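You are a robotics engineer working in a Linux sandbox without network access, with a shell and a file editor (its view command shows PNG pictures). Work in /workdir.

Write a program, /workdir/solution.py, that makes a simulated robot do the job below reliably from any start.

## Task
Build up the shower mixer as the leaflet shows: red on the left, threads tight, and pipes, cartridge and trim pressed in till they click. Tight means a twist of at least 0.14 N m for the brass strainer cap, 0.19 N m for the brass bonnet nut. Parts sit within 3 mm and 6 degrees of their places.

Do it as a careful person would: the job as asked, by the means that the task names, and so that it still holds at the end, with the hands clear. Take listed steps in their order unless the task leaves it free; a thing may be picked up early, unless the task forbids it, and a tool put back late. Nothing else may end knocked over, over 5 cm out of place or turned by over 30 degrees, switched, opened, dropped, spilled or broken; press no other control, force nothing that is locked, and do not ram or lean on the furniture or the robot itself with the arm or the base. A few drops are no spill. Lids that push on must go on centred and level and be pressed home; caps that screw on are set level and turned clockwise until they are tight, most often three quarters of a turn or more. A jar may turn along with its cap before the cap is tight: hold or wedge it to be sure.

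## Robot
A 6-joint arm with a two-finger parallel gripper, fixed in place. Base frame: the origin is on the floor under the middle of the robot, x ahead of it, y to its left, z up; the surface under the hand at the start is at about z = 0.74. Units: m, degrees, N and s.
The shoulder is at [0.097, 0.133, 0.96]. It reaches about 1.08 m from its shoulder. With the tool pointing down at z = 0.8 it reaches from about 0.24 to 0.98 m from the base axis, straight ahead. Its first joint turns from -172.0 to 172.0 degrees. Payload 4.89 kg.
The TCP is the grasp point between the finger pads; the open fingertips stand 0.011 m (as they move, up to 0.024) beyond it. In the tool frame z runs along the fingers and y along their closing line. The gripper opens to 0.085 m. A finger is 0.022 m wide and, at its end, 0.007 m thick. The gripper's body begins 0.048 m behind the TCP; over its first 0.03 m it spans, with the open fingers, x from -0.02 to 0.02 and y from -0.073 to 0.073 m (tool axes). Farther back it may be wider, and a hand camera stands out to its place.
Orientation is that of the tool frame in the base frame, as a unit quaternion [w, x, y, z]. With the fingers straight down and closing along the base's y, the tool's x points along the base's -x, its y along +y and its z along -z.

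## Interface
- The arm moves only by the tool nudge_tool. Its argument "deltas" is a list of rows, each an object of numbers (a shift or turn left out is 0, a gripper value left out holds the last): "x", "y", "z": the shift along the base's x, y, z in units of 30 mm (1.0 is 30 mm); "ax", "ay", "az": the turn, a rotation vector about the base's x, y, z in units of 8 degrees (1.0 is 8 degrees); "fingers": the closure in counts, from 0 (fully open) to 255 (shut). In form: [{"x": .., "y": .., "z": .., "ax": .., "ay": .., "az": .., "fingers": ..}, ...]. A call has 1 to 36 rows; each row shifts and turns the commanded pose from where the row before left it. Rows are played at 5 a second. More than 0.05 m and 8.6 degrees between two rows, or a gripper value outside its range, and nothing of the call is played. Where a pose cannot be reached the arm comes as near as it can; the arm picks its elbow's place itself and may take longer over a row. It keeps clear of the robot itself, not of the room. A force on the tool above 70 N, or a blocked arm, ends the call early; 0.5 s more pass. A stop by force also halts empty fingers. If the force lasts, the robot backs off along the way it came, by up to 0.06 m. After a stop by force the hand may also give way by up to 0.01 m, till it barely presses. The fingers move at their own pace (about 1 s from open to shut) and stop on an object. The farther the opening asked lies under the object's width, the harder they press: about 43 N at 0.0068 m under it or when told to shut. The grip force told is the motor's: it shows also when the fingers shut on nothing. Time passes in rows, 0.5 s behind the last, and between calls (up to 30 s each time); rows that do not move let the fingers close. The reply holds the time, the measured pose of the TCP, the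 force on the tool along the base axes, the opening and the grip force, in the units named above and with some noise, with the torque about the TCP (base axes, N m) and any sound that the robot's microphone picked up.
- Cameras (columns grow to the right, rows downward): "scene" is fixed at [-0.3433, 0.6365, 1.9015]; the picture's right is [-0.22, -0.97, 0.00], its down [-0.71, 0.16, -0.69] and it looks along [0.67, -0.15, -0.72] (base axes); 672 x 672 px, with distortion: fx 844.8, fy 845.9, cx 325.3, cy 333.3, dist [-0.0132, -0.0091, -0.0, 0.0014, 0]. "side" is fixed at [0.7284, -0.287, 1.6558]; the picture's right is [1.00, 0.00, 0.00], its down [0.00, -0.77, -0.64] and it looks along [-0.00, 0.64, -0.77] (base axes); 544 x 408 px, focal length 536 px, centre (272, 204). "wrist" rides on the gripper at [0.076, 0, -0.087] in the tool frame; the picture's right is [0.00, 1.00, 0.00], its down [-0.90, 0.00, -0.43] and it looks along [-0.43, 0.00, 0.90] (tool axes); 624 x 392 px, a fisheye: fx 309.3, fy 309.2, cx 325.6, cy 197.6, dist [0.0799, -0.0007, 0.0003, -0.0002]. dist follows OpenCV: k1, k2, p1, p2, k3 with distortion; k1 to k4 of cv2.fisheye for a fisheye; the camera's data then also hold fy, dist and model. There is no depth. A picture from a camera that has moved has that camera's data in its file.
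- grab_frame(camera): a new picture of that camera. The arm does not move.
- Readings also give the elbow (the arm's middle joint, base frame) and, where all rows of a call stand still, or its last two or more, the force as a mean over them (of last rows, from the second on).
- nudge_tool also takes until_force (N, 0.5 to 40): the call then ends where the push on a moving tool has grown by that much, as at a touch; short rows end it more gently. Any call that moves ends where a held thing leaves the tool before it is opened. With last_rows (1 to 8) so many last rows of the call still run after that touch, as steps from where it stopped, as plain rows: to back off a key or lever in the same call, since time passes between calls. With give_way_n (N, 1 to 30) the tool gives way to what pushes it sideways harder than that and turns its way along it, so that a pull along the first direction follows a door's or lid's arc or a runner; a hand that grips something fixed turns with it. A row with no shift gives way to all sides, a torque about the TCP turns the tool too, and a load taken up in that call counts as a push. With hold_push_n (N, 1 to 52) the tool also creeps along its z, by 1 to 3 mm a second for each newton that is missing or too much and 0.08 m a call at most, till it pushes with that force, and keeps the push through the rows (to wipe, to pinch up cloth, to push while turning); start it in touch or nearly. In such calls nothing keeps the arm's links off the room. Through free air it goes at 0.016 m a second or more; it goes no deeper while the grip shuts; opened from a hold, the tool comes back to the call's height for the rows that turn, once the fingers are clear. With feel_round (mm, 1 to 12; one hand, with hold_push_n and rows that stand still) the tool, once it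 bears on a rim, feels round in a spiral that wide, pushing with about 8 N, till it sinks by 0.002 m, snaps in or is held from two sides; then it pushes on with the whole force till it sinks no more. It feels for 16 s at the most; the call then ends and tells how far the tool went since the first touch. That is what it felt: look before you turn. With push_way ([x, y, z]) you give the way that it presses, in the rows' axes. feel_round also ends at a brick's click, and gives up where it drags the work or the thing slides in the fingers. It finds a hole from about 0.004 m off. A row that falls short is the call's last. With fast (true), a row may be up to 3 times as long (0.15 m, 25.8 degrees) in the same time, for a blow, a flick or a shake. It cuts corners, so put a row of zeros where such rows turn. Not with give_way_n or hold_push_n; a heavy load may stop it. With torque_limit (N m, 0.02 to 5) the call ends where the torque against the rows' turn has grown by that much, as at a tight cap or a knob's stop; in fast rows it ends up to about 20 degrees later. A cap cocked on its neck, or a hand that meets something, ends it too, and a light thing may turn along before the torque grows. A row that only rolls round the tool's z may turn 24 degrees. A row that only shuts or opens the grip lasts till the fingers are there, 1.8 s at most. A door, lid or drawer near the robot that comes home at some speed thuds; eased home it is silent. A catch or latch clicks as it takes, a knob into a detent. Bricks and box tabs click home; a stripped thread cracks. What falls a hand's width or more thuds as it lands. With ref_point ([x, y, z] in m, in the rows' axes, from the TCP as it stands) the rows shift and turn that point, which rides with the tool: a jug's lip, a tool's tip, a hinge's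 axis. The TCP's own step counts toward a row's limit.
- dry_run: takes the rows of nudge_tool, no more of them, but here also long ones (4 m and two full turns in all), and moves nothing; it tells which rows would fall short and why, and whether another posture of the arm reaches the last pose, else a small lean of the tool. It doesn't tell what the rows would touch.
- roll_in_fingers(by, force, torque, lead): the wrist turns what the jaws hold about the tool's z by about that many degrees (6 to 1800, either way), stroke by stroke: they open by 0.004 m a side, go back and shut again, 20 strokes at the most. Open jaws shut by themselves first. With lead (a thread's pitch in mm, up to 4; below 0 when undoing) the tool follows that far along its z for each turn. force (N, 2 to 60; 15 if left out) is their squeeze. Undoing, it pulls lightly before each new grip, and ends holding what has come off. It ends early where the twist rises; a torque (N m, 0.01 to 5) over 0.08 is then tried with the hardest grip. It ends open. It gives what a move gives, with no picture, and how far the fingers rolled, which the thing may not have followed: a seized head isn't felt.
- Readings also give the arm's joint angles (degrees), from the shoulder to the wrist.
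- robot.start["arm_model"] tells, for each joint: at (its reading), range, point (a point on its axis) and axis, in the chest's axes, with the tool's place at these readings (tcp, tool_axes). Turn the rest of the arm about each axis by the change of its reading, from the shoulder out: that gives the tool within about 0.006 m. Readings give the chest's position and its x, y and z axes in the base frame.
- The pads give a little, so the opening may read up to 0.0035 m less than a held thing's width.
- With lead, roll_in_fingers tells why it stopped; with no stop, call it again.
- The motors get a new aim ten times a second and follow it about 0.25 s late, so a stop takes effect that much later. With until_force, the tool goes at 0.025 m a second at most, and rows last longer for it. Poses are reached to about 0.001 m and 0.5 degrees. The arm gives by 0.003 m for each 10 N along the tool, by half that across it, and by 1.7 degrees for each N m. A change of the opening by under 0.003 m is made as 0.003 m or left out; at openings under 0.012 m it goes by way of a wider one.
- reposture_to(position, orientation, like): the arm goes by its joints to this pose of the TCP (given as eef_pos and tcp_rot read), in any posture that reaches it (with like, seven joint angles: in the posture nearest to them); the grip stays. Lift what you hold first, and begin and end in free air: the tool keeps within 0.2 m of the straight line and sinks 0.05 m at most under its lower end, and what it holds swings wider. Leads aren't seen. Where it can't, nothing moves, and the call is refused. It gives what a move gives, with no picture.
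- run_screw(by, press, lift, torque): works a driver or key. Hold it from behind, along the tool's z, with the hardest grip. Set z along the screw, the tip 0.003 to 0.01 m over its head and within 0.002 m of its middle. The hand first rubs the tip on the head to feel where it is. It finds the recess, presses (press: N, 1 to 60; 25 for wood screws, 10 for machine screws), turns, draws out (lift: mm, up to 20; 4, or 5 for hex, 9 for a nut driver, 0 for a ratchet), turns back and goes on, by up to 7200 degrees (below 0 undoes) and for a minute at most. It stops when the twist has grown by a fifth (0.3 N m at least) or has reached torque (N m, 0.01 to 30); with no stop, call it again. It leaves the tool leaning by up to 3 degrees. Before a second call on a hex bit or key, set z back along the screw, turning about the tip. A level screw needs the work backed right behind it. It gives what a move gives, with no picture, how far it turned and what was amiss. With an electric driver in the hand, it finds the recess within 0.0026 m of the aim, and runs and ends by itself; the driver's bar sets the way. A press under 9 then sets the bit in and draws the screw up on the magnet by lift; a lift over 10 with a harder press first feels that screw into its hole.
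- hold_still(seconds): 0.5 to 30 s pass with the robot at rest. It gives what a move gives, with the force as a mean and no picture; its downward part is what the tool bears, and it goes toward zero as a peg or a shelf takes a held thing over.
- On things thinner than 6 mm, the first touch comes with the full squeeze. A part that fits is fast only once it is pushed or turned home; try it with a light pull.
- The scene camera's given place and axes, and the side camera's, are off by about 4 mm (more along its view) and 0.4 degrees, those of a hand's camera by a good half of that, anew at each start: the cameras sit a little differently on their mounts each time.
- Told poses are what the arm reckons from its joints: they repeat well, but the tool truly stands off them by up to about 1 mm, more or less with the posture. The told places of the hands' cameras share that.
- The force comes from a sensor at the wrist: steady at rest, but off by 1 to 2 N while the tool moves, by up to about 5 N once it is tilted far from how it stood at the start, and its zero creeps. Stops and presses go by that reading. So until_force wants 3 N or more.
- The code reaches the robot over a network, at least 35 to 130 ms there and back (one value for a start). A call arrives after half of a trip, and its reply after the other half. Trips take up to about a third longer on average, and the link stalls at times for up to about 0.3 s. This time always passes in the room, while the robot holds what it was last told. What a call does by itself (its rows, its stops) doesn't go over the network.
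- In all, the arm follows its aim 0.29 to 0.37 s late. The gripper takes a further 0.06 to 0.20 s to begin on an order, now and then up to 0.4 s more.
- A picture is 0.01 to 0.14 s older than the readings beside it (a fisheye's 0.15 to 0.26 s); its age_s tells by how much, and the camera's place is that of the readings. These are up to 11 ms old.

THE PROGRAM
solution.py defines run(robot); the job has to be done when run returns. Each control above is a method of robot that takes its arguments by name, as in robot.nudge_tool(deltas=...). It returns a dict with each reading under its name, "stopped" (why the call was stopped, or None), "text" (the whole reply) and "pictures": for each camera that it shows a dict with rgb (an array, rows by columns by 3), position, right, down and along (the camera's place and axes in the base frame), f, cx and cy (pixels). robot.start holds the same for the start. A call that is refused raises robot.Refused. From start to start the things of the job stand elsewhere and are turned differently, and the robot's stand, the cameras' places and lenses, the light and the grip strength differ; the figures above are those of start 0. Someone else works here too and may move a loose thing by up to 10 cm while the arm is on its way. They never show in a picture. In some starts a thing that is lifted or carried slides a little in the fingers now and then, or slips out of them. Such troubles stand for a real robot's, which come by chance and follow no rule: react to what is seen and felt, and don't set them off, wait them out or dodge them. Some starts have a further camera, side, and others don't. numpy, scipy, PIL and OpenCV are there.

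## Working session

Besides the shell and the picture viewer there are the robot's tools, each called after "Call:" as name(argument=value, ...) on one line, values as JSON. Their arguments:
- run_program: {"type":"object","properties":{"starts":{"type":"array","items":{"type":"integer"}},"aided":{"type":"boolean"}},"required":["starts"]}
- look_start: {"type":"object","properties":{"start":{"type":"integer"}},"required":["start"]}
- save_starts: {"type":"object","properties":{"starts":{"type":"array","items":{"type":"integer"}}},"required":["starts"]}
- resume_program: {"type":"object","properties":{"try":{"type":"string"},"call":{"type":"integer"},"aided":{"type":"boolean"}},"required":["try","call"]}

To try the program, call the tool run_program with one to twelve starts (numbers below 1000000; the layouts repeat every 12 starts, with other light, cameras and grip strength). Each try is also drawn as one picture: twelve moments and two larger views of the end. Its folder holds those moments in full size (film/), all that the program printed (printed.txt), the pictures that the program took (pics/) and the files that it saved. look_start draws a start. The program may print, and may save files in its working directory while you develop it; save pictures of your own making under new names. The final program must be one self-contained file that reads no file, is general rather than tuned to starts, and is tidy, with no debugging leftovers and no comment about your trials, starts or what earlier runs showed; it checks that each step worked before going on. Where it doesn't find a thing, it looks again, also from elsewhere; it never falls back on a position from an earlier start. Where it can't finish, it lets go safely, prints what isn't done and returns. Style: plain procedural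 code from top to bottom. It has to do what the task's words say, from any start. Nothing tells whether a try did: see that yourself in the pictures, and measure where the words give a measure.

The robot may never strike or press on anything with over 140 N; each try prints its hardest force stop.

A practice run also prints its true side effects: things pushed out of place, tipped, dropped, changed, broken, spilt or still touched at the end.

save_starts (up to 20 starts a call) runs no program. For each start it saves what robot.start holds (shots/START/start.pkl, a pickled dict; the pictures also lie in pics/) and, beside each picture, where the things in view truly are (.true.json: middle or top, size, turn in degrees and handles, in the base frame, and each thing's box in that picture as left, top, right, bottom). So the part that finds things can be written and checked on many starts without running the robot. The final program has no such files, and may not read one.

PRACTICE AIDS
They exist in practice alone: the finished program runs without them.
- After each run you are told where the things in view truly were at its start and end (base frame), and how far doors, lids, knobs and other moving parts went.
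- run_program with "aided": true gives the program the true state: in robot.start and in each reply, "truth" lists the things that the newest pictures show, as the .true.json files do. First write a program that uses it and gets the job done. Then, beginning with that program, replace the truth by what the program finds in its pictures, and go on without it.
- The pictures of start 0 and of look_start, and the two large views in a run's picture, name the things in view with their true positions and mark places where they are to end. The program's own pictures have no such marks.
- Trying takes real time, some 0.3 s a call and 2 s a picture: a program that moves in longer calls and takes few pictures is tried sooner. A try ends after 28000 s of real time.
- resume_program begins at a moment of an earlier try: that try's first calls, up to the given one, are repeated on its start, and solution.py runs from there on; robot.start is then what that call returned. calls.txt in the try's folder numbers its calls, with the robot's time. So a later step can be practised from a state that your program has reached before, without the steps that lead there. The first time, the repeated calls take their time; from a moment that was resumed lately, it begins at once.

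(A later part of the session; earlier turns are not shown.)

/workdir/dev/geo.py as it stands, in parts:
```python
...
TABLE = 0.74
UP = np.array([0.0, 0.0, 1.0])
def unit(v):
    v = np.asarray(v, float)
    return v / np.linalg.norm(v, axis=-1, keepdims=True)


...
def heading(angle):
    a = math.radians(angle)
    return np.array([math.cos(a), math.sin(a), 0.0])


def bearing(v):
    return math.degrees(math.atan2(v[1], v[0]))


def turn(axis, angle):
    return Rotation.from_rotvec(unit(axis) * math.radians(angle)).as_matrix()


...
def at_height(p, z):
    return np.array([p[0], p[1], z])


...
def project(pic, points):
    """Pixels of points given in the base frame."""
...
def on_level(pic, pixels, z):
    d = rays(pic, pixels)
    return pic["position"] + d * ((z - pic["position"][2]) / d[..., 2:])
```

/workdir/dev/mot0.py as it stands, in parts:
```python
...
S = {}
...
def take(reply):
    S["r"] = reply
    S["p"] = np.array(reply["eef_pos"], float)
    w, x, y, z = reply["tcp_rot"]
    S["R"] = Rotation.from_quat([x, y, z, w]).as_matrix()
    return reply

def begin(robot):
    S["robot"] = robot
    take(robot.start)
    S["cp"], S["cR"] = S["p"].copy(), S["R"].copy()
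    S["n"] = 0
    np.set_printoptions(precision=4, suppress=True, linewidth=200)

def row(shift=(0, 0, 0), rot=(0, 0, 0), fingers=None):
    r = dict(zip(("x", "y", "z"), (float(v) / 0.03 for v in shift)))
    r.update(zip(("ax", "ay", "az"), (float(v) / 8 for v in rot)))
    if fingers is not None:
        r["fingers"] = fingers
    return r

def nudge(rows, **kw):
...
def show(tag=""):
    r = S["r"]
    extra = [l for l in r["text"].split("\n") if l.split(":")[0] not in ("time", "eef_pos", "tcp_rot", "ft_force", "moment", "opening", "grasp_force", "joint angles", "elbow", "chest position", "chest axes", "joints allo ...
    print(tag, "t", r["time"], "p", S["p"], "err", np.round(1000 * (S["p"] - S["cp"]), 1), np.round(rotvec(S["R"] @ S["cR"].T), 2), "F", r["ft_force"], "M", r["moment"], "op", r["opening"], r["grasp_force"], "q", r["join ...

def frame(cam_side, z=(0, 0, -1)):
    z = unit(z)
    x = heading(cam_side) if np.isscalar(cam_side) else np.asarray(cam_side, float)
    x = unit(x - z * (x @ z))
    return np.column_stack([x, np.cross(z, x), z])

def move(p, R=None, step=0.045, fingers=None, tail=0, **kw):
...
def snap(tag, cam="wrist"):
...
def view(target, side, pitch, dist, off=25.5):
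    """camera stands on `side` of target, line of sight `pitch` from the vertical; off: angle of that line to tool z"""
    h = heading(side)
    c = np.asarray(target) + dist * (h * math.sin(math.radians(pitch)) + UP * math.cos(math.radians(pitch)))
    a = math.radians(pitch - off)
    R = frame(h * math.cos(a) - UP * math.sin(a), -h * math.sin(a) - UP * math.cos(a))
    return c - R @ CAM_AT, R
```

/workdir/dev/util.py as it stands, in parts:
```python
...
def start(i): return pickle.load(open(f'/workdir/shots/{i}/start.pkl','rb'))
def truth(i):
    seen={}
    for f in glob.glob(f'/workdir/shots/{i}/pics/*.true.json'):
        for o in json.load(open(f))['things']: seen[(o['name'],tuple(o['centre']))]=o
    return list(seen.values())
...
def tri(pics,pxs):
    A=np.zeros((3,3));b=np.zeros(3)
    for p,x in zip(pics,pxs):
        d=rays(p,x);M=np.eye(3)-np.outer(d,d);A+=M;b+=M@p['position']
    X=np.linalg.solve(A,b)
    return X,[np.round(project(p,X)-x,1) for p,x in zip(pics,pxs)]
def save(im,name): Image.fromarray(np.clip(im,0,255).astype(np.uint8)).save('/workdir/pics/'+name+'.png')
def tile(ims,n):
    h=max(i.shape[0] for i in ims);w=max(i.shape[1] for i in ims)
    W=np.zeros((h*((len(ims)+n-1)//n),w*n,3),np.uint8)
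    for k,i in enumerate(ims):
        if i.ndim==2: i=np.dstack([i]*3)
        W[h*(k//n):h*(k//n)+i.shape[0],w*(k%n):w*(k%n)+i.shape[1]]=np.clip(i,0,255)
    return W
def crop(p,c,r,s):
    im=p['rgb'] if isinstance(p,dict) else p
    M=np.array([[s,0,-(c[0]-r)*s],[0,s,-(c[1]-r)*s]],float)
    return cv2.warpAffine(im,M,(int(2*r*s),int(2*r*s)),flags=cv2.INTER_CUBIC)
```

View /workdir/pics/b1.png

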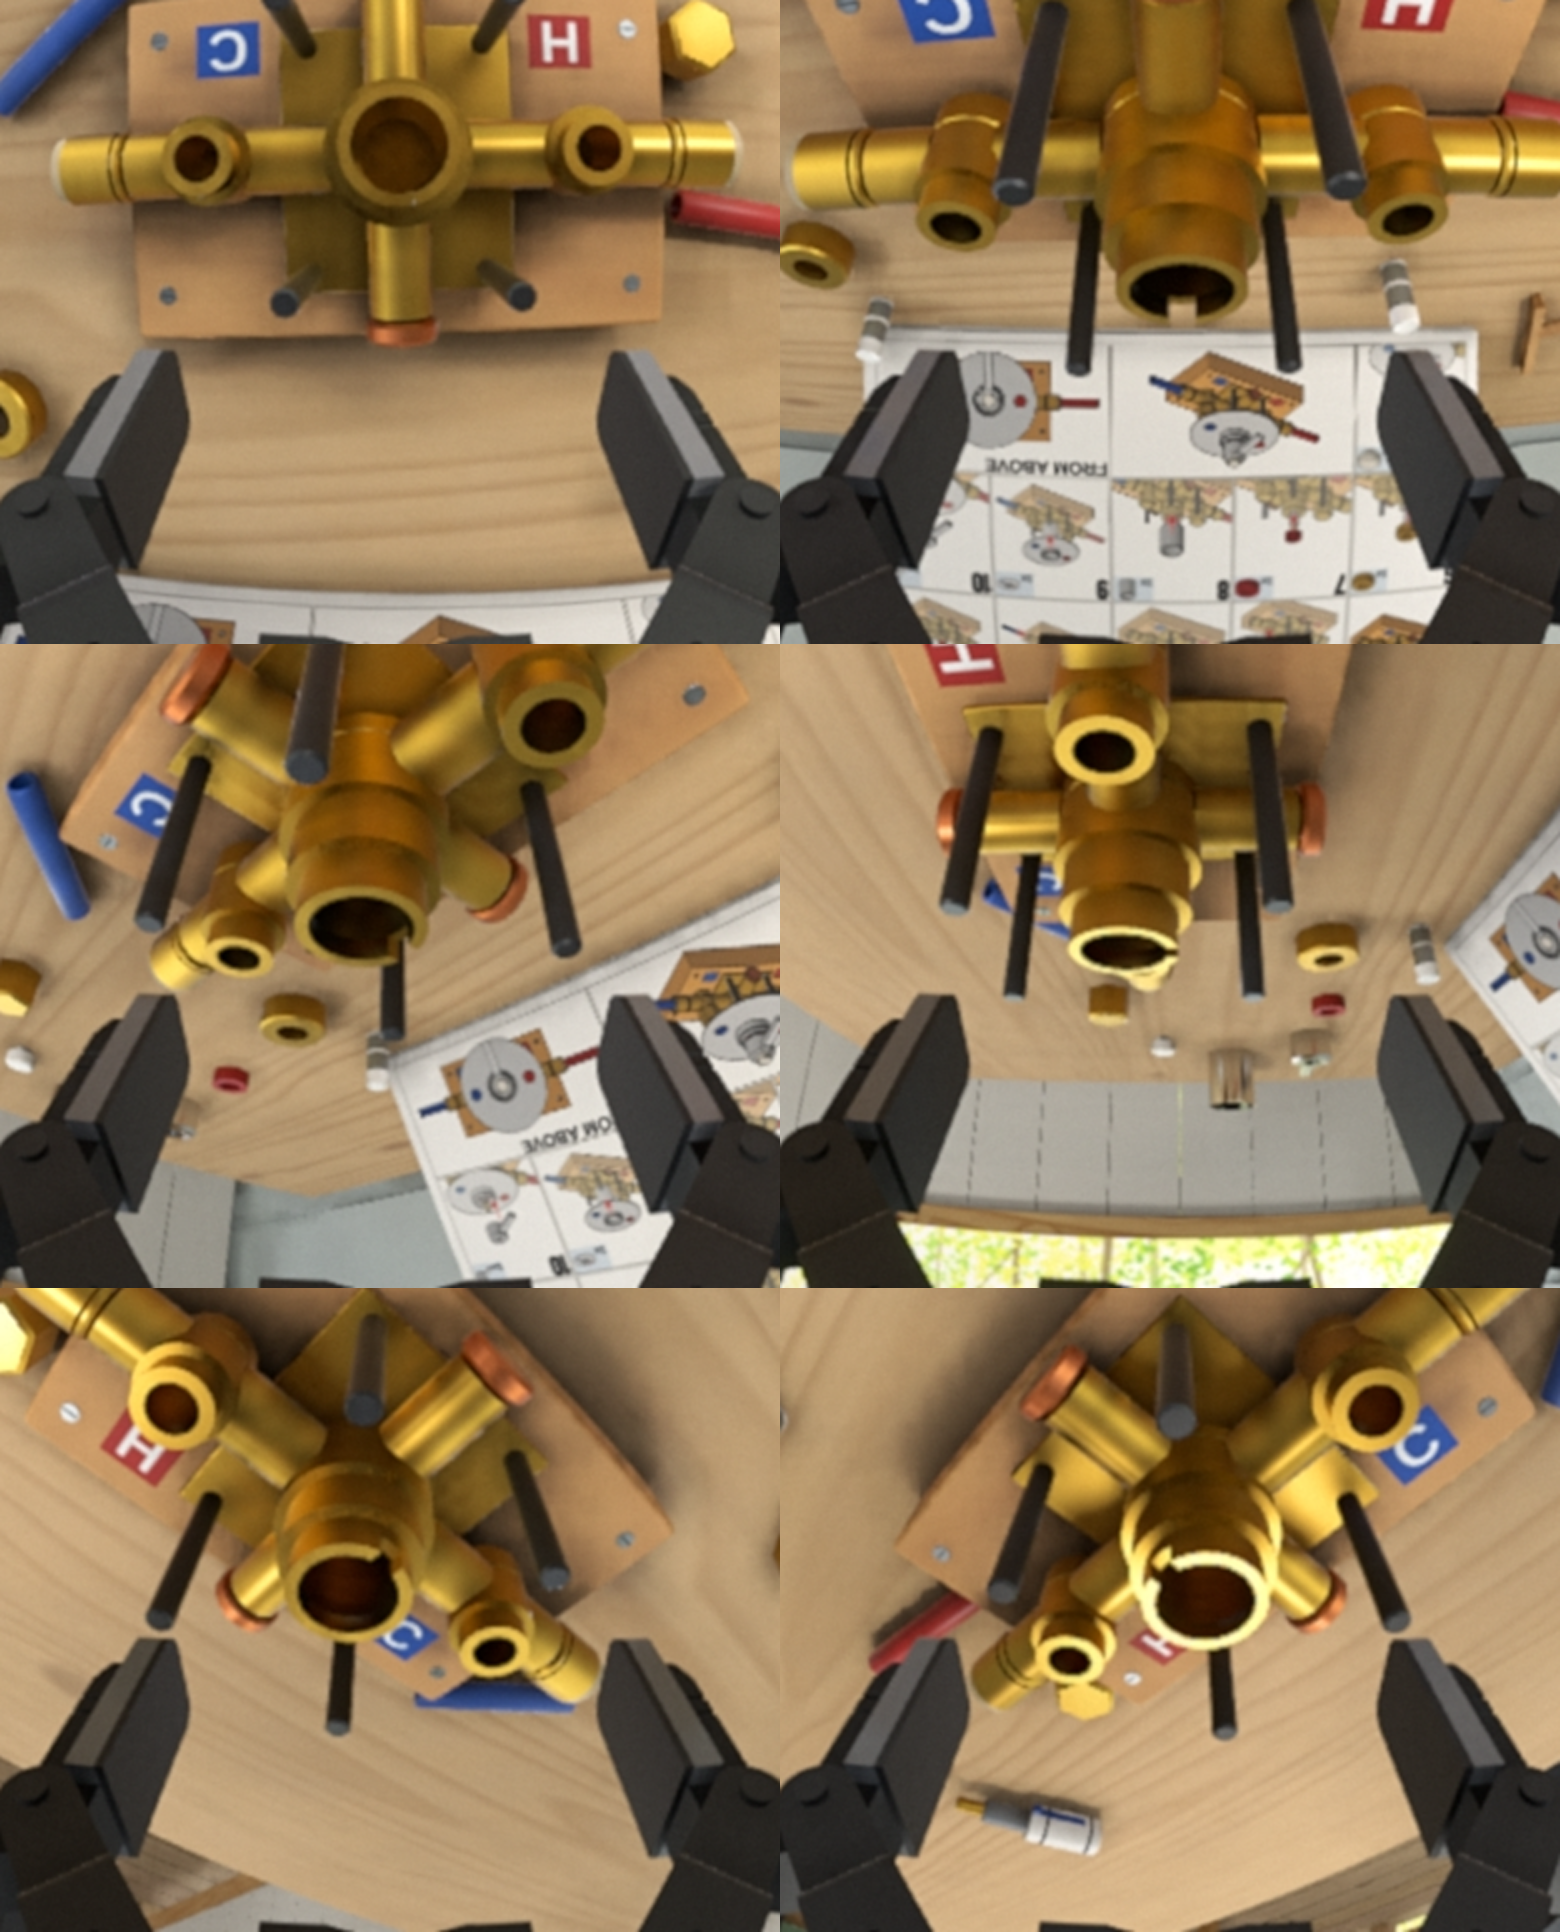

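```bash
cd /workdir/dev; cat > t1.py <<'EOF'
from util import *
L=lambda n: pickle.load(open(f'../runs/003_start0/{n}.pkl','rb'))
P=[L(f'body_{n}') for n in [0,2,3,4,5,9]]
def T(n,pts):
    ps=[P[int(y//644)*2+int(x//780)] for x,y in pts]
    px=[np.array([130+(x%780)/2-.25,70+(y%644)/2-.25]) for x,y in pts]
    X,e=tri(ps,px);print(n,X,np.abs(e).max());return X
F={}
for n,pts in dict(
 bore=[(393,141),(1181,288),(359,929),(1122,952),(348,1593),(1204,1600)],
 portC=[(196,158),(956,226),(238,957),(495,1652),(1376,1409)],
 portH=[(598,147),(1407,219),(553,724),(1104,750),(172,1406),(1070,1660)],
 pFC=[(1014,186),(150,922),(1015,993),(339,1730)],
 pFH=[(1346,181),(307,768),(954,907),(160,1620),(1224,1732)],
 pBC=[(285,303),(1079,371),(393,1033),(1253,993),(554,1578),(1177,1420)],
 pBH=[(521,297),(1288,368),(567,946),(1278,907),(363,1408),(1003,1590)],
 H=[(560,42)]*0+[(560,42),(140,1447)],
 C=[(228,50),(1413,1443)],
 sBH=[(631,284),(694,694)],
 sBC=[(168,296),(625,1538)],
 sFC=[(159,41),(108,842),(437,1672),(1487,1406)],
 sFH=[(628,29),(69,1412),(1132,1679)],
).items(): F[n]=T(n,pts)
o=F['bore'].copy();o[2]=0.74
ex=unit((F['portC']-F['portH'])*[1,1,0]);ey=np.cross(UP,ex);print(bearing(ex))
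for n,X in F.items(): print(n,np.round(1000*np.array([ex,ey,UP])@(X-o),1))
EOF
python3 t1.py
cat > e2.py <<'EOF'

def run(robot):
    begin(robot)
    T=robot.start["truth"]
    done=set()
    for o in sorted(T,key=lambda o:-bearing(o["centre"])):
        n=o["name"].split()[-1]
        if n in done or n in ("leaflet","rest"): continue
        done.add(n)
        c=np.array(o["centre"]);side=bearing(-c)
        V=[(0,0,0.16),(0,45,0.16)]
        if n in("cartridge",): V=[(0,0,0.17),(0,50,0.17),(-70,55,0.17),(100,40,0.2)]
        if n in("plate",): V=[(0,10,0.2),(0,55,0.2)]
        if n in("sleeve",): V=[(0,10,0.18),(0,45,0.18)]
        if n in("lever",): V=[(0,10,0.16),(0,45,0.16),(60,45,0.16)]
        for k,(s,pt,d) in enumerate(V):
            p,R=view(c,side+s,pt,d,off=20 if pt>10 else 0)
            if n in ("cap","strainer","button"):
                p=p+UP*0.06
            if k==0:
                move(at_height(S["cp"],max(S["cp"][2],0.93)))
                move(at_height(p,max(p[2],0.93)),R)
            move(p,R,tail=2);snap(f"{n}_{k}")
    move(at_height(S["cp"],0.95))
EOF
cat geo.py mot0.py e2.py > ../solution.py
```

```text
bore [0.6089 0.467  0.8455] 1.9
portC [0.6554 0.4207 0.8228] 0.8
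portH [0.5621 0.5145 0.8226] 0.9
pFC [0.6018 0.4123 0.8476] 1.9
pFH [0.5535 0.4606 0.8481] 1.8
pBC [0.6637 0.4746 0.8483] 1.9
pBH [0.616  0.5226 0.8486] 1.5
H [0.5297 0.4826 0.7801] 0.3
C [0.6228 0.3882 0.7776] 0.3
sBH [0.579  0.5724 0.7788] 0.2
sBC [0.7129 0.4372 0.7791] 0.2
sFC [0.639  0.3637 0.7796] 0.5
sFH [0.5049 0.4984 0.7803] 0.5
-45.157618085239726
bore [  0.    0.  105.5]
portC [65.7  0.3 82.8]
portH [-66.6   0.3  82.6]
pFC [ 33.9 -43.6 107.6]
pFH [-34.5 -43.8 108.1]
pBC [ 33.3  44.2 108.3]
pBH [-34.4  44.2 108.6]
H [-66.9 -45.2  40.1]
C [ 65.7 -45.7  37.6]
sBH [-95.8  53.1  38.8]
sBC [94.5 52.7 39.1]
sFC [ 94.5 -51.5  39.6]
sFH [-95.5 -51.6  40.3]
```

Call:
run_program(starts=[5], aided=true)

```text
start 5: the program ran to its end; ended at 84 s after 67 calls; force stops 0; side effects: none; picture: runs/004_start5/film.png
truly, at the start (base frame, m): inlet strainer middle [0.316, 0.504, 0.76], turned -96.0 degrees; inlet strainer middle [0.5, 0.354, 0.76], turned -18.0 degrees; red limit ring middle [0.593, 0.352, 0.746], turned -144.0 degrees; chrome sleeve middle [0.908, 0.258, 0.77], turned 15.0 degrees; red supply pipe middle [0.298, 0.725, 0.748], turned -138.0 degrees; brass strainer cap middle [0.194, 0.684, 0.753], turned 10.0 degrees; blue supply pipe middle [0.708, 0.361, 0.748], turned -166.0 degrees; brass strainer cap middle [0.659, 0.443, 0.753], turned 4.0 degrees; valve cartridge middle [0.271, 0.542, 0.753], turned 144.0 degrees; brass bonnet nut middle [0.734, 0.475, 0.749], turned -136.0 degrees; chrome trim plate middle [0.264, 0.885, 0.757], turned 176.0 degrees; shower lever middle [0.779, 0.262, 0.755], turned -51.0 degrees; white lever button middle [0.491, 0.22, 0.748], turned 32.0 degrees
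truly, at the end (base frame, m): inlet strainer middle [0.316, 0.504, 0.76], turned -96.0 degrees; inlet strainer middle [0.5, 0.354, 0.76], turned -18.0 degrees; red limit ring middle [0.593, 0.352, 0.746], turned -144.0 degrees; chrome sleeve middle [0.908, 0.258, 0.77], turned 15.0 degrees; red supply pipe middle [0.298, 0.725, 0.748], turned -138.0 degrees; brass strainer cap middle [0.194, 0.684, 0.753], turned 10.0 degrees; blue supply pipe middle [0.708, 0.361, 0.748], turned -166.0 degrees; brass strainer cap middle [0.659, 0.443, 0.753], turned 4.0 degrees; valve cartridge middle [0.271, 0.542, 0.753], turned 144.0 degrees; brass bonnet nut middle [0.734, 0.475, 0.749], turned -136.0 degrees; chrome trim plate middle [0.264, 0.885, 0.757], turned 176.0 degrees; shower lever middle [0.779, 0.262, 0.755], turned -51.0 degrees; white lever button middle [0.491, 0.22, 0.748], turned 32.0 degrees
['stopped', 'text', 'taken', 'truth', 'pictures'] taken
```

```bash
cd /workdir/dev; ls ../runs/004_start5; python3 -c "
from util import *
L=lambda n: pickle.load(open(f'../runs/004_start5/{n}.pkl','rb'))
ims=[]
for n in 'cartridge_0 cartridge_1 cartridge_2 cartridge_3 plate_0 plate_1 lever_0 lever_1 lever_2 sleeve_0 sleeve_1 nut_0 nut_1 ring_0 ring_1 cap_1 strainer_1 button_0 button_1 pipe_1'.split():
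    p=L(n)
    cs=[np.array(o['centre']) for o in p['truth'] if o['name'].endswith(n.split('_')[0])]
    c=min(cs,key=lambda c:np.linalg.norm(c-p['p']))
    r={'cartridge':120,'plate':160,'lever':120,'sleeve':80,'pipe':100}.get(n.split('_')[0],55)
    ims.append(crop(p,project(p,c),r,190/r))
save(tile(ims,4),'p1')
"
```

```text
button_0.pkl
button_1.pkl
calls.txt
cap_0.pkl
cap_1.pkl
cartridge_0.pkl
cartridge_1.pkl
cartridge_2.pkl
cartridge_3.pkl
film
film.png
lever_0.pkl
lever_1.pkl
lever_2.pkl
nut_0.pkl
nut_1.pkl
pics
pipe_0.pkl
pipe_1.pkl
plate_0.pkl
plate_1.pkl
printed.txt
ring_0.pkl
ring_1.pkl
sleeve_0.pkl
sleeve_1.pkl
solution.py
strainer_0.pkl
strainer_1.pkl
```

View /workdir/pics/p1.png

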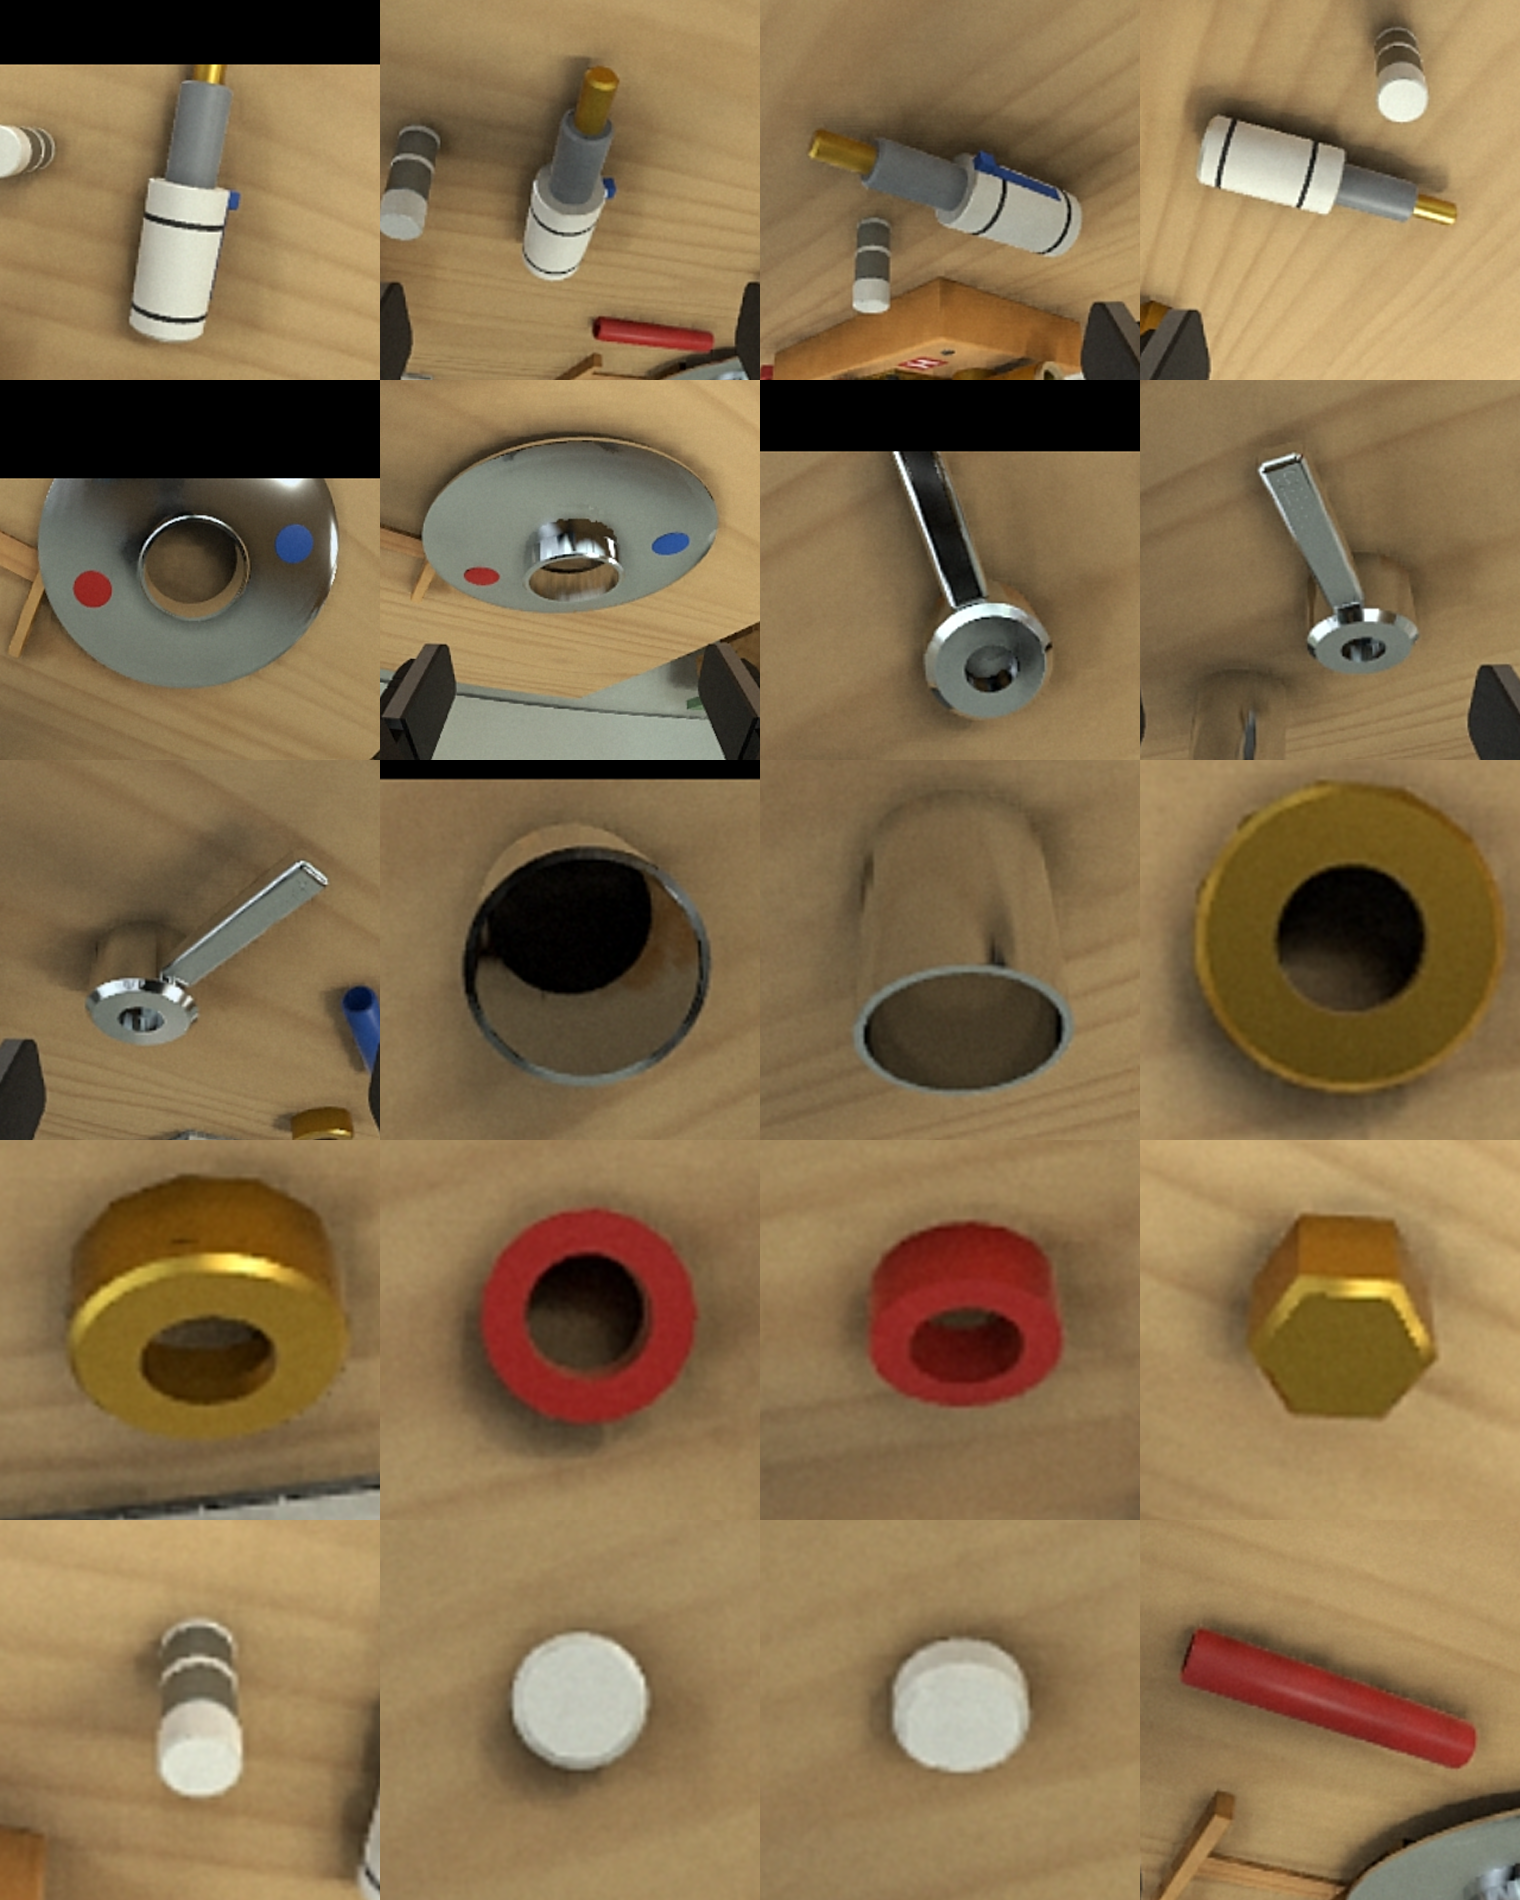

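```bash
cd /workdir/dev; cat > t2.py <<'EOF'
from util import *
for i in range(6):
    s=start(i);w=s['pictures']['wrist'];q=s['tcp_rot'];R=Rotation.from_quat(q[1:]+q[:1]).as_matrix()
    print(R.T@(w['position']-s['eef_pos']),R.T@w['along'],R.T@w['right'],w['f'],w['cx'],w['cy'],w['dist'][:2],w['age_s'])
L=lambda n: pickle.load(open(f'../runs/003_start0/{n}.pkl','rb'))
P=[L(f'body_{n}') for n in range(10)]
for w in P[:5]: print(w['R'].T@(w['position']-w['p']),w['R'].T@w['along'],w['R'].T@w['right'])
ims=[]
for i,c in [(9,'scene'),(2,'scene'),(1,'scene'),(5,'scene'),(6,'scene'),(0,'side')]:
    s=start(i);p=s['pictures'][c];e=np.array(s['eef_pos']);ctr=project(p,e+[0,0,0.09]);r=0.14*p['f']/np.linalg.norm(e-p['position']);sc=250/r
    im=crop(p,ctr,r,sc)
    for d,col in [((0,0,0),(255,0,0)),((-.076,0,.087),(0,255,0)),((0,0,.142),(255,255,0)),((0.076,0,.087),(0,255,255))]:
        x=(project(p,e+d)-ctr+r)*sc;cv2.circle(im,tuple(int(v) for v in x),3,col,-1)
    ims.append(im)
save(tile(ims,3),'g')
EOF
python3 t2.py
```

```text
[ 0.0757  0.0007 -0.0876] [-0.4312  0.001   0.9023] [ 0.      1.     -0.0012] 309.3 325.6 197.6 [ 0.0799 -0.0007] 0.192
[ 0.0745  0.0005 -0.0878] [-0.4311  0.0005  0.9023] [0.0016 1.     0.0002] 309.3 325.6 197.6 [ 0.0799 -0.0007] 0.201
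[ 0.0748  0.0006 -0.0882] [-0.4302  0.0009  0.9027] [ 0.0002  1.     -0.001 ] 309.3 325.6 197.6 [ 0.0799 -0.0007] 0.202
[ 0.0763  0.0004 -0.0878] [-0.4294  0.002   0.9031] [ 0.0004  1.     -0.002 ] 309.3 325.6 197.6 [ 0.0799 -0.0007] 0.184
[ 0.0751  0.0013 -0.0881] [-0.4311 -0.0012  0.9023] [0.0001 1.     0.0013] 309.3 325.6 197.6 [ 0.0799 -0.0007] 0.166
[ 0.0758  0.0008 -0.0878] [-0.4306 -0.0009  0.9026] [0.0004 1.     0.0011] 309.3 325.6 197.6 [ 0.0799 -0.0007] 0.221
[ 0.0755  0.0002 -0.0881] [-0.4313 -0.0006  0.9023] [0.0012 1.     0.0011]
[ 0.0752 -0.0001 -0.0877] [-0.4326  0.0014  0.9016] [-0.0001  1.0001 -0.0015]
[ 0.0744  0.0005 -0.0875] [-0.4315 -0.0012  0.9022] [-0.0001  1.      0.0013]
[ 0.075   0.0007 -0.0874] [-0.4318  0.0018  0.9019] [ 0.0009  1.     -0.0015]
[ 0.0757  0.001  -0.0878] [-0.4311  0.0009  0.9022] [-0.0012  1.     -0.0016]
```

View /workdir/pics/g.png

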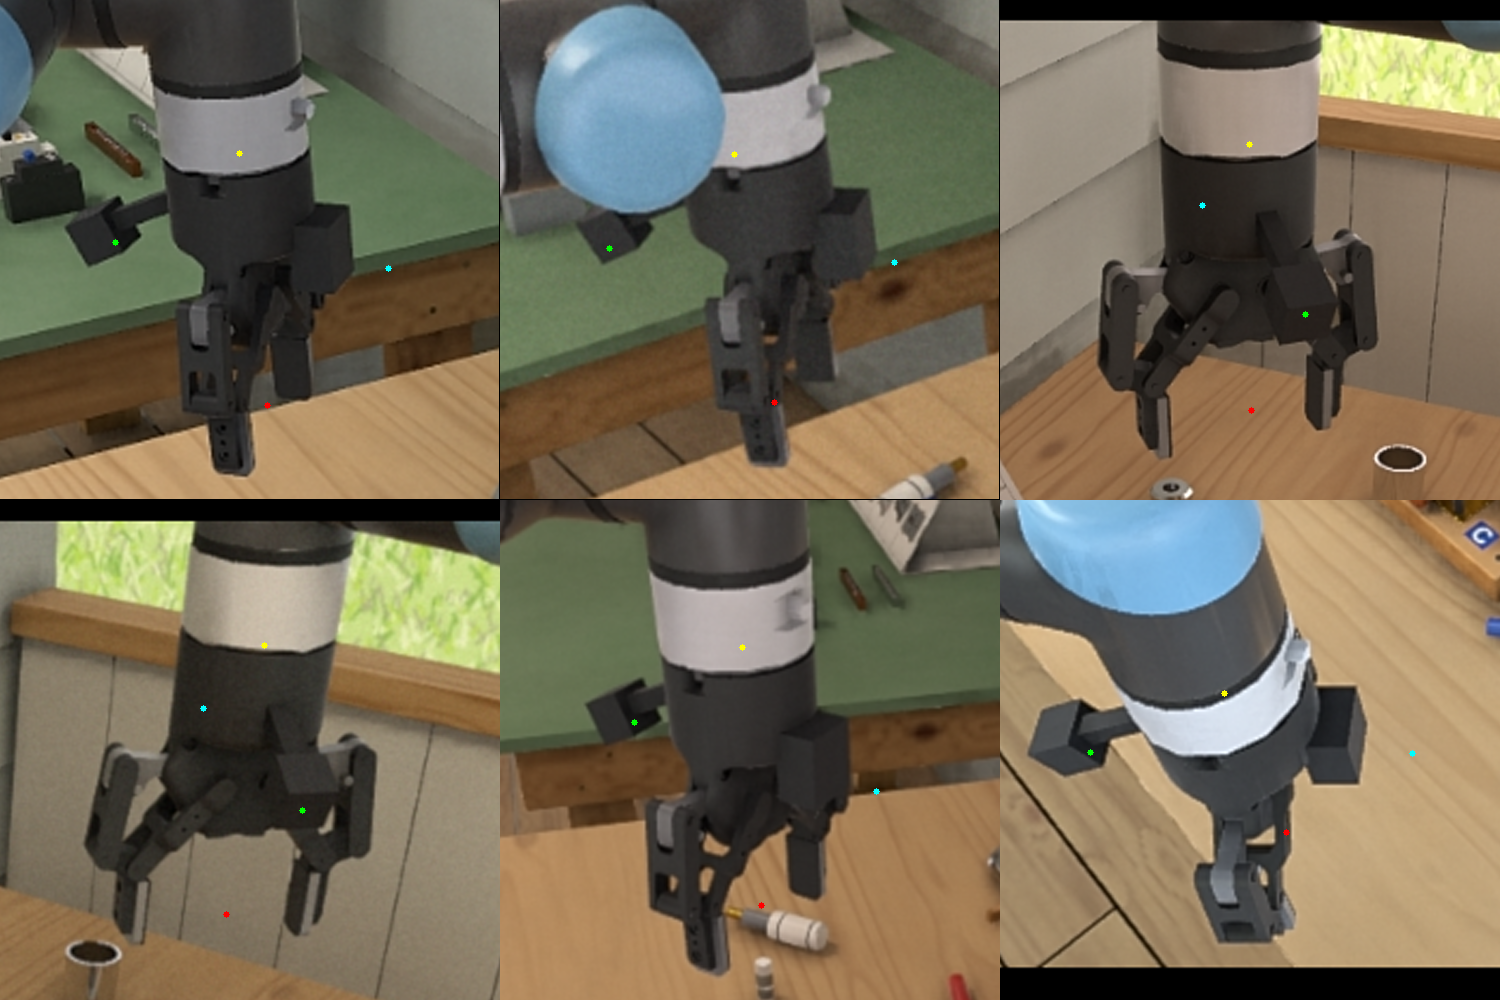

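```bash
cd /workdir/dev; cat > t3.py <<'EOF'
from util import *
def tints(rgb,blur=0.7):
    lg=np.log(cv2.GaussianBlur(rgb.astype(np.float32),(0,0),blur)+10)
    a,b,l=lg[...,0]-lg[...,1],lg[...,2]-lg[...,1],lg.mean(-1)
    w=(a>0.1)&(a<0.5)&(b<-0.2)&(b>-0.6)&(l>4.2)
    ref=[np.median(v[w]) for v in (a,b,l)]
    return a-ref[0],b-ref[1],l-ref[2],ref
ims=[]
for i in range(12):
    s=start(i)
    print(i,[np.round(tints(s['pictures'][c]['rgb'])[3],2) for c in ('scene','wrist')])
def vis(rgb):
    a,b,l,_=tints(rgb)
    return [rgb,np.dstack([128+a*200]*3),np.dstack([128+b*200]*3)]
L=lambda r,n: pickle.load(open(f'../runs/{r}/{n}.pkl','rb'))['rgb']
ims=vis(start(7)['pictures']['scene']['rgb'][130:522,:624])+vis(start(1)['pictures']['scene']['rgb'][190:582,:624])+vis(L('003_start0','body_6'))+vis(start(8)['pictures']['wrist']['rgb'])
save(cv2.resize(tile(ims,3),None,fx=0.85,fy=0.85,interpolation=cv2.INTER_AREA),'t')
EOF
python3 t3.py
```

```text
0 [array([ 0.14, -0.27,  5.01], dtype=float32), array([ 0.17, -0.28,  5.04], dtype=float32)]
1 [array([ 0.28, -0.37,  4.83], dtype=float32), array([ 0.2 , -0.32,  4.98], dtype=float32)]
2 [array([ 0.23, -0.33,  4.9 ], dtype=float32), array([ 0.19, -0.3 ,  4.96], dtype=float32)]
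3 [array([ 0.23, -0.33,  4.91], dtype=float32), array([ 0.19, -0.33,  4.99], dtype=float32)]
4 [array([ 0.18, -0.29,  4.87], dtype=float32), array([ 0.17, -0.31,  5.07], dtype=float32)]
5 [array([ 0.24, -0.4 ,  4.94], dtype=float32), array([ 0.17, -0.35,  4.91], dtype=float32)]
6 [array([ 0.25, -0.34,  4.81], dtype=float32), array([ 0.21, -0.31,  4.89], dtype=float32)]
7 [array([ 0.26, -0.36,  4.6 ], dtype=float32), array([ 0.2 , -0.3 ,  4.98], dtype=float32)]
8 [array([ 0.25, -0.38,  4.93], dtype=float32), array([ 0.24, -0.37,  4.85], dtype=float32)]
9 [array([ 0.2 , -0.32,  4.86], dtype=float32), array([ 0.21, -0.33,  4.83], dtype=float32)]
10 [array([ 0.24, -0.33,  4.9 ], dtype=float32), array([ 0.2 , -0.3 ,  4.87], dtype=float32)]
11 [array([ 0.24, -0.39,  4.84], dtype=float32), array([ 0.24, -0.38,  4.75], dtype=float32)]
```

View /workdir/pics/t.png

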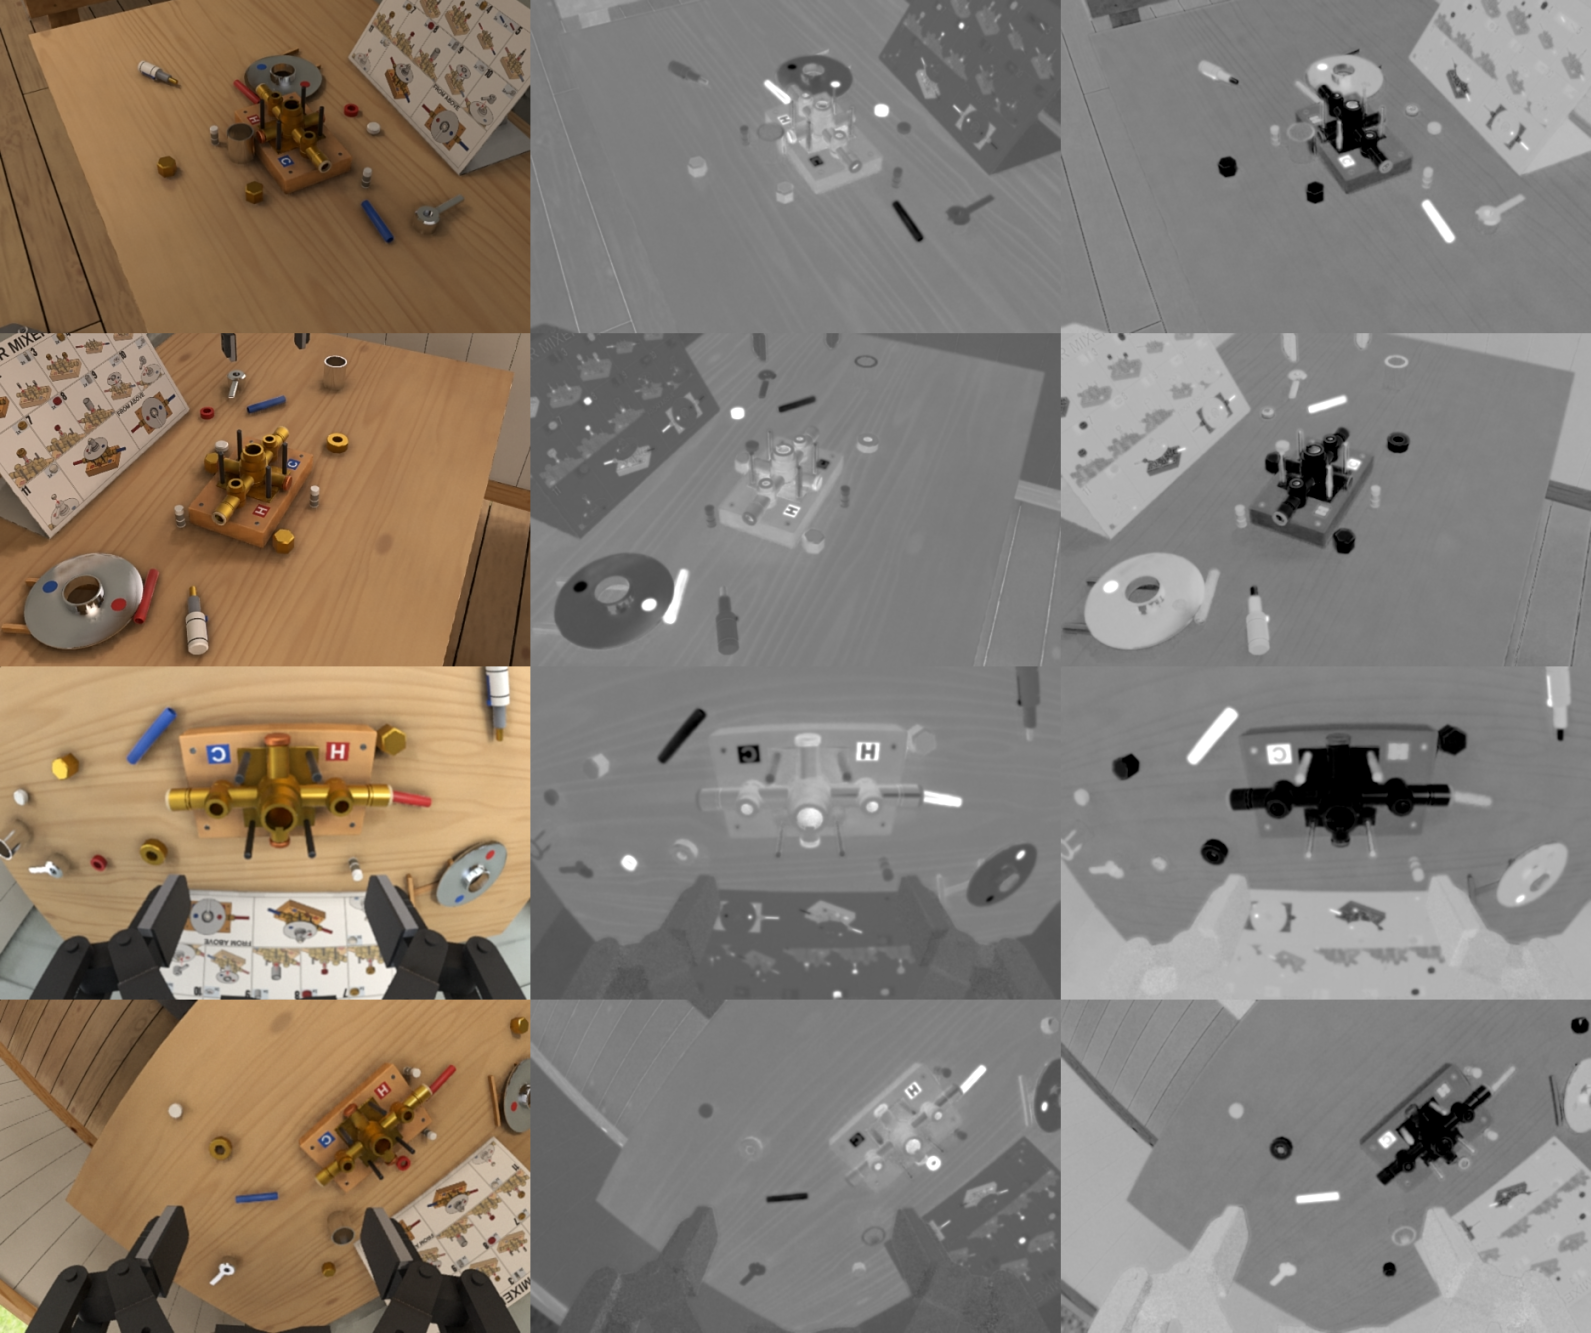

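```bash
cd /workdir/dev
cat > vis0.py <<'EOF'

def ramp(v, zero, one):
    return np.clip((v - zero) / (one - zero), 0, 1)

def add_tints(pic):
    lg = np.log(cv2.GaussianBlur(pic["rgb"].astype(np.float32), (0, 0), 0.6) + 10)
    a, b, light = lg[..., 0] - lg[..., 1], lg[..., 2] - lg[..., 1], lg.mean(-1)
    wood = (a > 0.1) & (a < 0.5) & (b < -0.2) & (b > -0.6) & (light > 4.2)
    a, b, light = (v - np.median(v[wood]) for v in (a, b, light))
    pic["tints"] = dict(brass=ramp(b, -0.2, -0.4), red=ramp(a, 0.25, 0.5) * ramp(b, -0.1, 0.1), blue=ramp(b, 0.55, 0.8))
    return pic

def sample(img, px):
    m = np.asarray(px, np.float32).reshape(-1, 2)
    x = np.clip(np.round(m[:, 0]).astype(int), 0, img.shape[1] - 1); y = np.clip(np.round(m[:, 1]).astype(int), 0, img.shape[0] - 1)
    return img[y, x].reshape(np.shape(px)[:-1])

def rough_body(pic):
    add_tints(pic)
    brass = cv2.GaussianBlur(pic["tints"]["brass"], (0, 0), 15)
    c = on_level(pic, np.array(np.unravel_index(brass.argmax(), brass.shape)[::-1], float), TABLE + 0.07)
    sq = np.array([(x, y, 0) for x in (-8, 0, 8) for y in (-8, 0, 8)])
    groups = [("brass", 2, [(x, 0, 60) for x in range(-110, 111, 10)] + [(x, 0, 80) for x in (-66, 66)] + [(0, 0, 95)]), ("red", 1, sq + (-66, -45, 40)), ("blue", 1, sq + (66, -45, 40))]
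    g = np.arange(-0.04, 0.041, 0.004)
    xy = np.array([(c[0] + x, c[1] + y, TABLE) for x in g for y in g])
    best = (0,)
    for yaw in range(-180, 180, 2):
        s = sum(w * sample(pic["tints"][t], project(pic, xy[:, None] + np.array(p) / 1000 @ turn(UP, yaw).T)).mean(1) for t, w, p in groups)
        if s.max() > best[0]:
            best = (s.max(), xy[s.argmax()], yaw)
    return best

def arm_pose(p, R):
    z = R[:, 2]
    W = p - 0.242 * z - (0.06, 0, 0.96)
    q1 = bearing(W) - math.degrees(math.asin(0.134 / np.hypot(W[0], W[1])))
    t = heading(q1 + 90)
    u = unit(np.cross(z, t))
    V = W - 0.1 * u - 0.134 * t
    return np.linalg.norm(V), math.degrees(math.atan2(np.cross(-u, R[:, 0]) @ z, -u @ R[:, 0]))
EOF
python3 -c "
from util import *
exec(open('vis0.py').read())
for i in range(12):
    s,c,y=rough_body(start(i)['pictures']['scene']);R=turn(UP,y)
    T=np.array([R.T@(np.array(o['centre'])-c) for o in truth(i)])
    print(i,round(s,2),c,y,'r',round(np.hypot(c[0]-.06,c[1]),3),'base',R.T@([0.06,0,0.74]-c),T.min(0)[:2],T.max(0)[:2])
"
cat > e3.py <<'EOF'

def run(robot):
    begin(robot)
    s,B,yaw=rough_body(robot.start["pictures"]["scene"]);RB=turn(UP,yaw);front=yaw-90
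    pickle.dump((B,yaw),open("rough.pkl","wb"))
    move(B+RB@[0,-0.08,0.3],frame(front),tail=2)
    for k in range(4):
        take(robot.hold_still(seconds=0.5));show("still");print(snap("still")["position"],S["r"]["tcp_rot"])
    for k,a in enumerate((-135,-90,-45,0,45,90,135)):
        move(B+UP*0.15,frame(front+a),tail=2);show();snap(f"cal_{k}")
    for k,sg in enumerate((1,-1)):
        move(at_height(S["cp"],0.95));move(S["cp"],frame(front))
        for j,(a,pt) in enumerate(((90,45),(60,60))):
            p,R=view(B+RB@[sg*0.12,0,0.06],front+sg*a,pt,0.19,off=-5)
            move(at_height(p,0.97),R);move(p,R,tail=2);snap(f"sock_{k}{j}");move(at_height(p,0.97),R)
    spot=B+RB@[0,-0.28,0]
    move(at_height(spot,0.95),frame(front))
    move(at_height(spot,0.78),tail=2)
    for c in (0,40,80,120,160,200,220,255):
        nudge([row(fingers=c)]+[row()]*2);show(f"c{c}")
        snap(f"fing_{c}")
        nudge([row((0,0,-0.001))]*36,until_force=4);show("touch")
        take(robot.hold_still(seconds=0.5));show("  still")
        move(at_height(spot,0.78),tail=2);show("  up")
    for d in (0.0003,0.0003,0.0003,-0.0003,-0.0003,-0.001):
        nudge([row((d,0,0)),row()]);show("small")
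    move(at_height(spot,0.9))
EOF
cat geo.py mot0.py vis0.py e3.py > ../solution.py
```

```text
0 2.94 [0.6034 0.4695 0.74  ] -44 r 0.718 base [-0.0648 -0.7152  0.    ] [-0.3719 -0.1124] [0.5089 0.2046]
1 2.85 [0.5281 0.4799 0.74  ] -44 r 0.67 base [-0.0033 -0.6703  0.    ] [-0.2978 -0.1109] [0.4303 0.1945]
2 2.6 [0.5833 0.5012 0.74  ] -46 r 0.725 base [-0.003  -0.7246  0.    ] [-0.4777 -0.1615] [0.4313 0.1602]
3 2.86 [0.4627 0.5331 0.74  ] -46 r 0.668 base [ 0.1038 -0.66    0.    ] [-0.4346 -0.2277] [0.3927 0.2019]
4 2.87 [0.5275 0.531  0.74  ] -42 r 0.707 base [ 0.0079 -0.7074  0.    ] [-0.3884 -0.1494] [0.4146 0.2359]
5 2.67 [0.5045 0.5116 0.74  ] -42 r 0.678 base [ 0.012  -0.6776  0.    ] [-0.4285 -0.2257] [0.4696 0.1264]
6 2.52 [0.609  0.4619 0.74  ] -46 r 0.717 base [-0.0492 -0.7158  0.    ] [-0.4372 -0.1845] [0.3814 0.2011]
7 2.78 [0.1427 0.7579 0.74  ] 0 r 0.762 base [-0.0827 -0.7579  0.    ] [-0.3217 -0.2359] [0.5313 0.1721]
8 2.8 [0.5172 0.4989 0.74  ] -44 r 0.677 base [ 0.0176 -0.6765  0.    ] [-0.4179 -0.2895] [0.4771 0.2277]
9 3.14 [0.6412 0.2754 0.74  ] -44 r 0.643 base [-0.2267 -0.6019  0.    ] [-0.3476 -0.1503] [0.3801 0.2157]
10 2.63 [0.507  0.4944 0.74  ] -44 r 0.667 base [ 0.0219 -0.6662  0.    ] [-0.3969 -0.2145] [0.4555 0.2088]
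11 2.86 [0.5692 0.5046 0.74  ] -44 r 0.717 base [-0.0158 -0.7167  0.    ] [-0.4352 -0.1633] [0.3674 0.2589]
```

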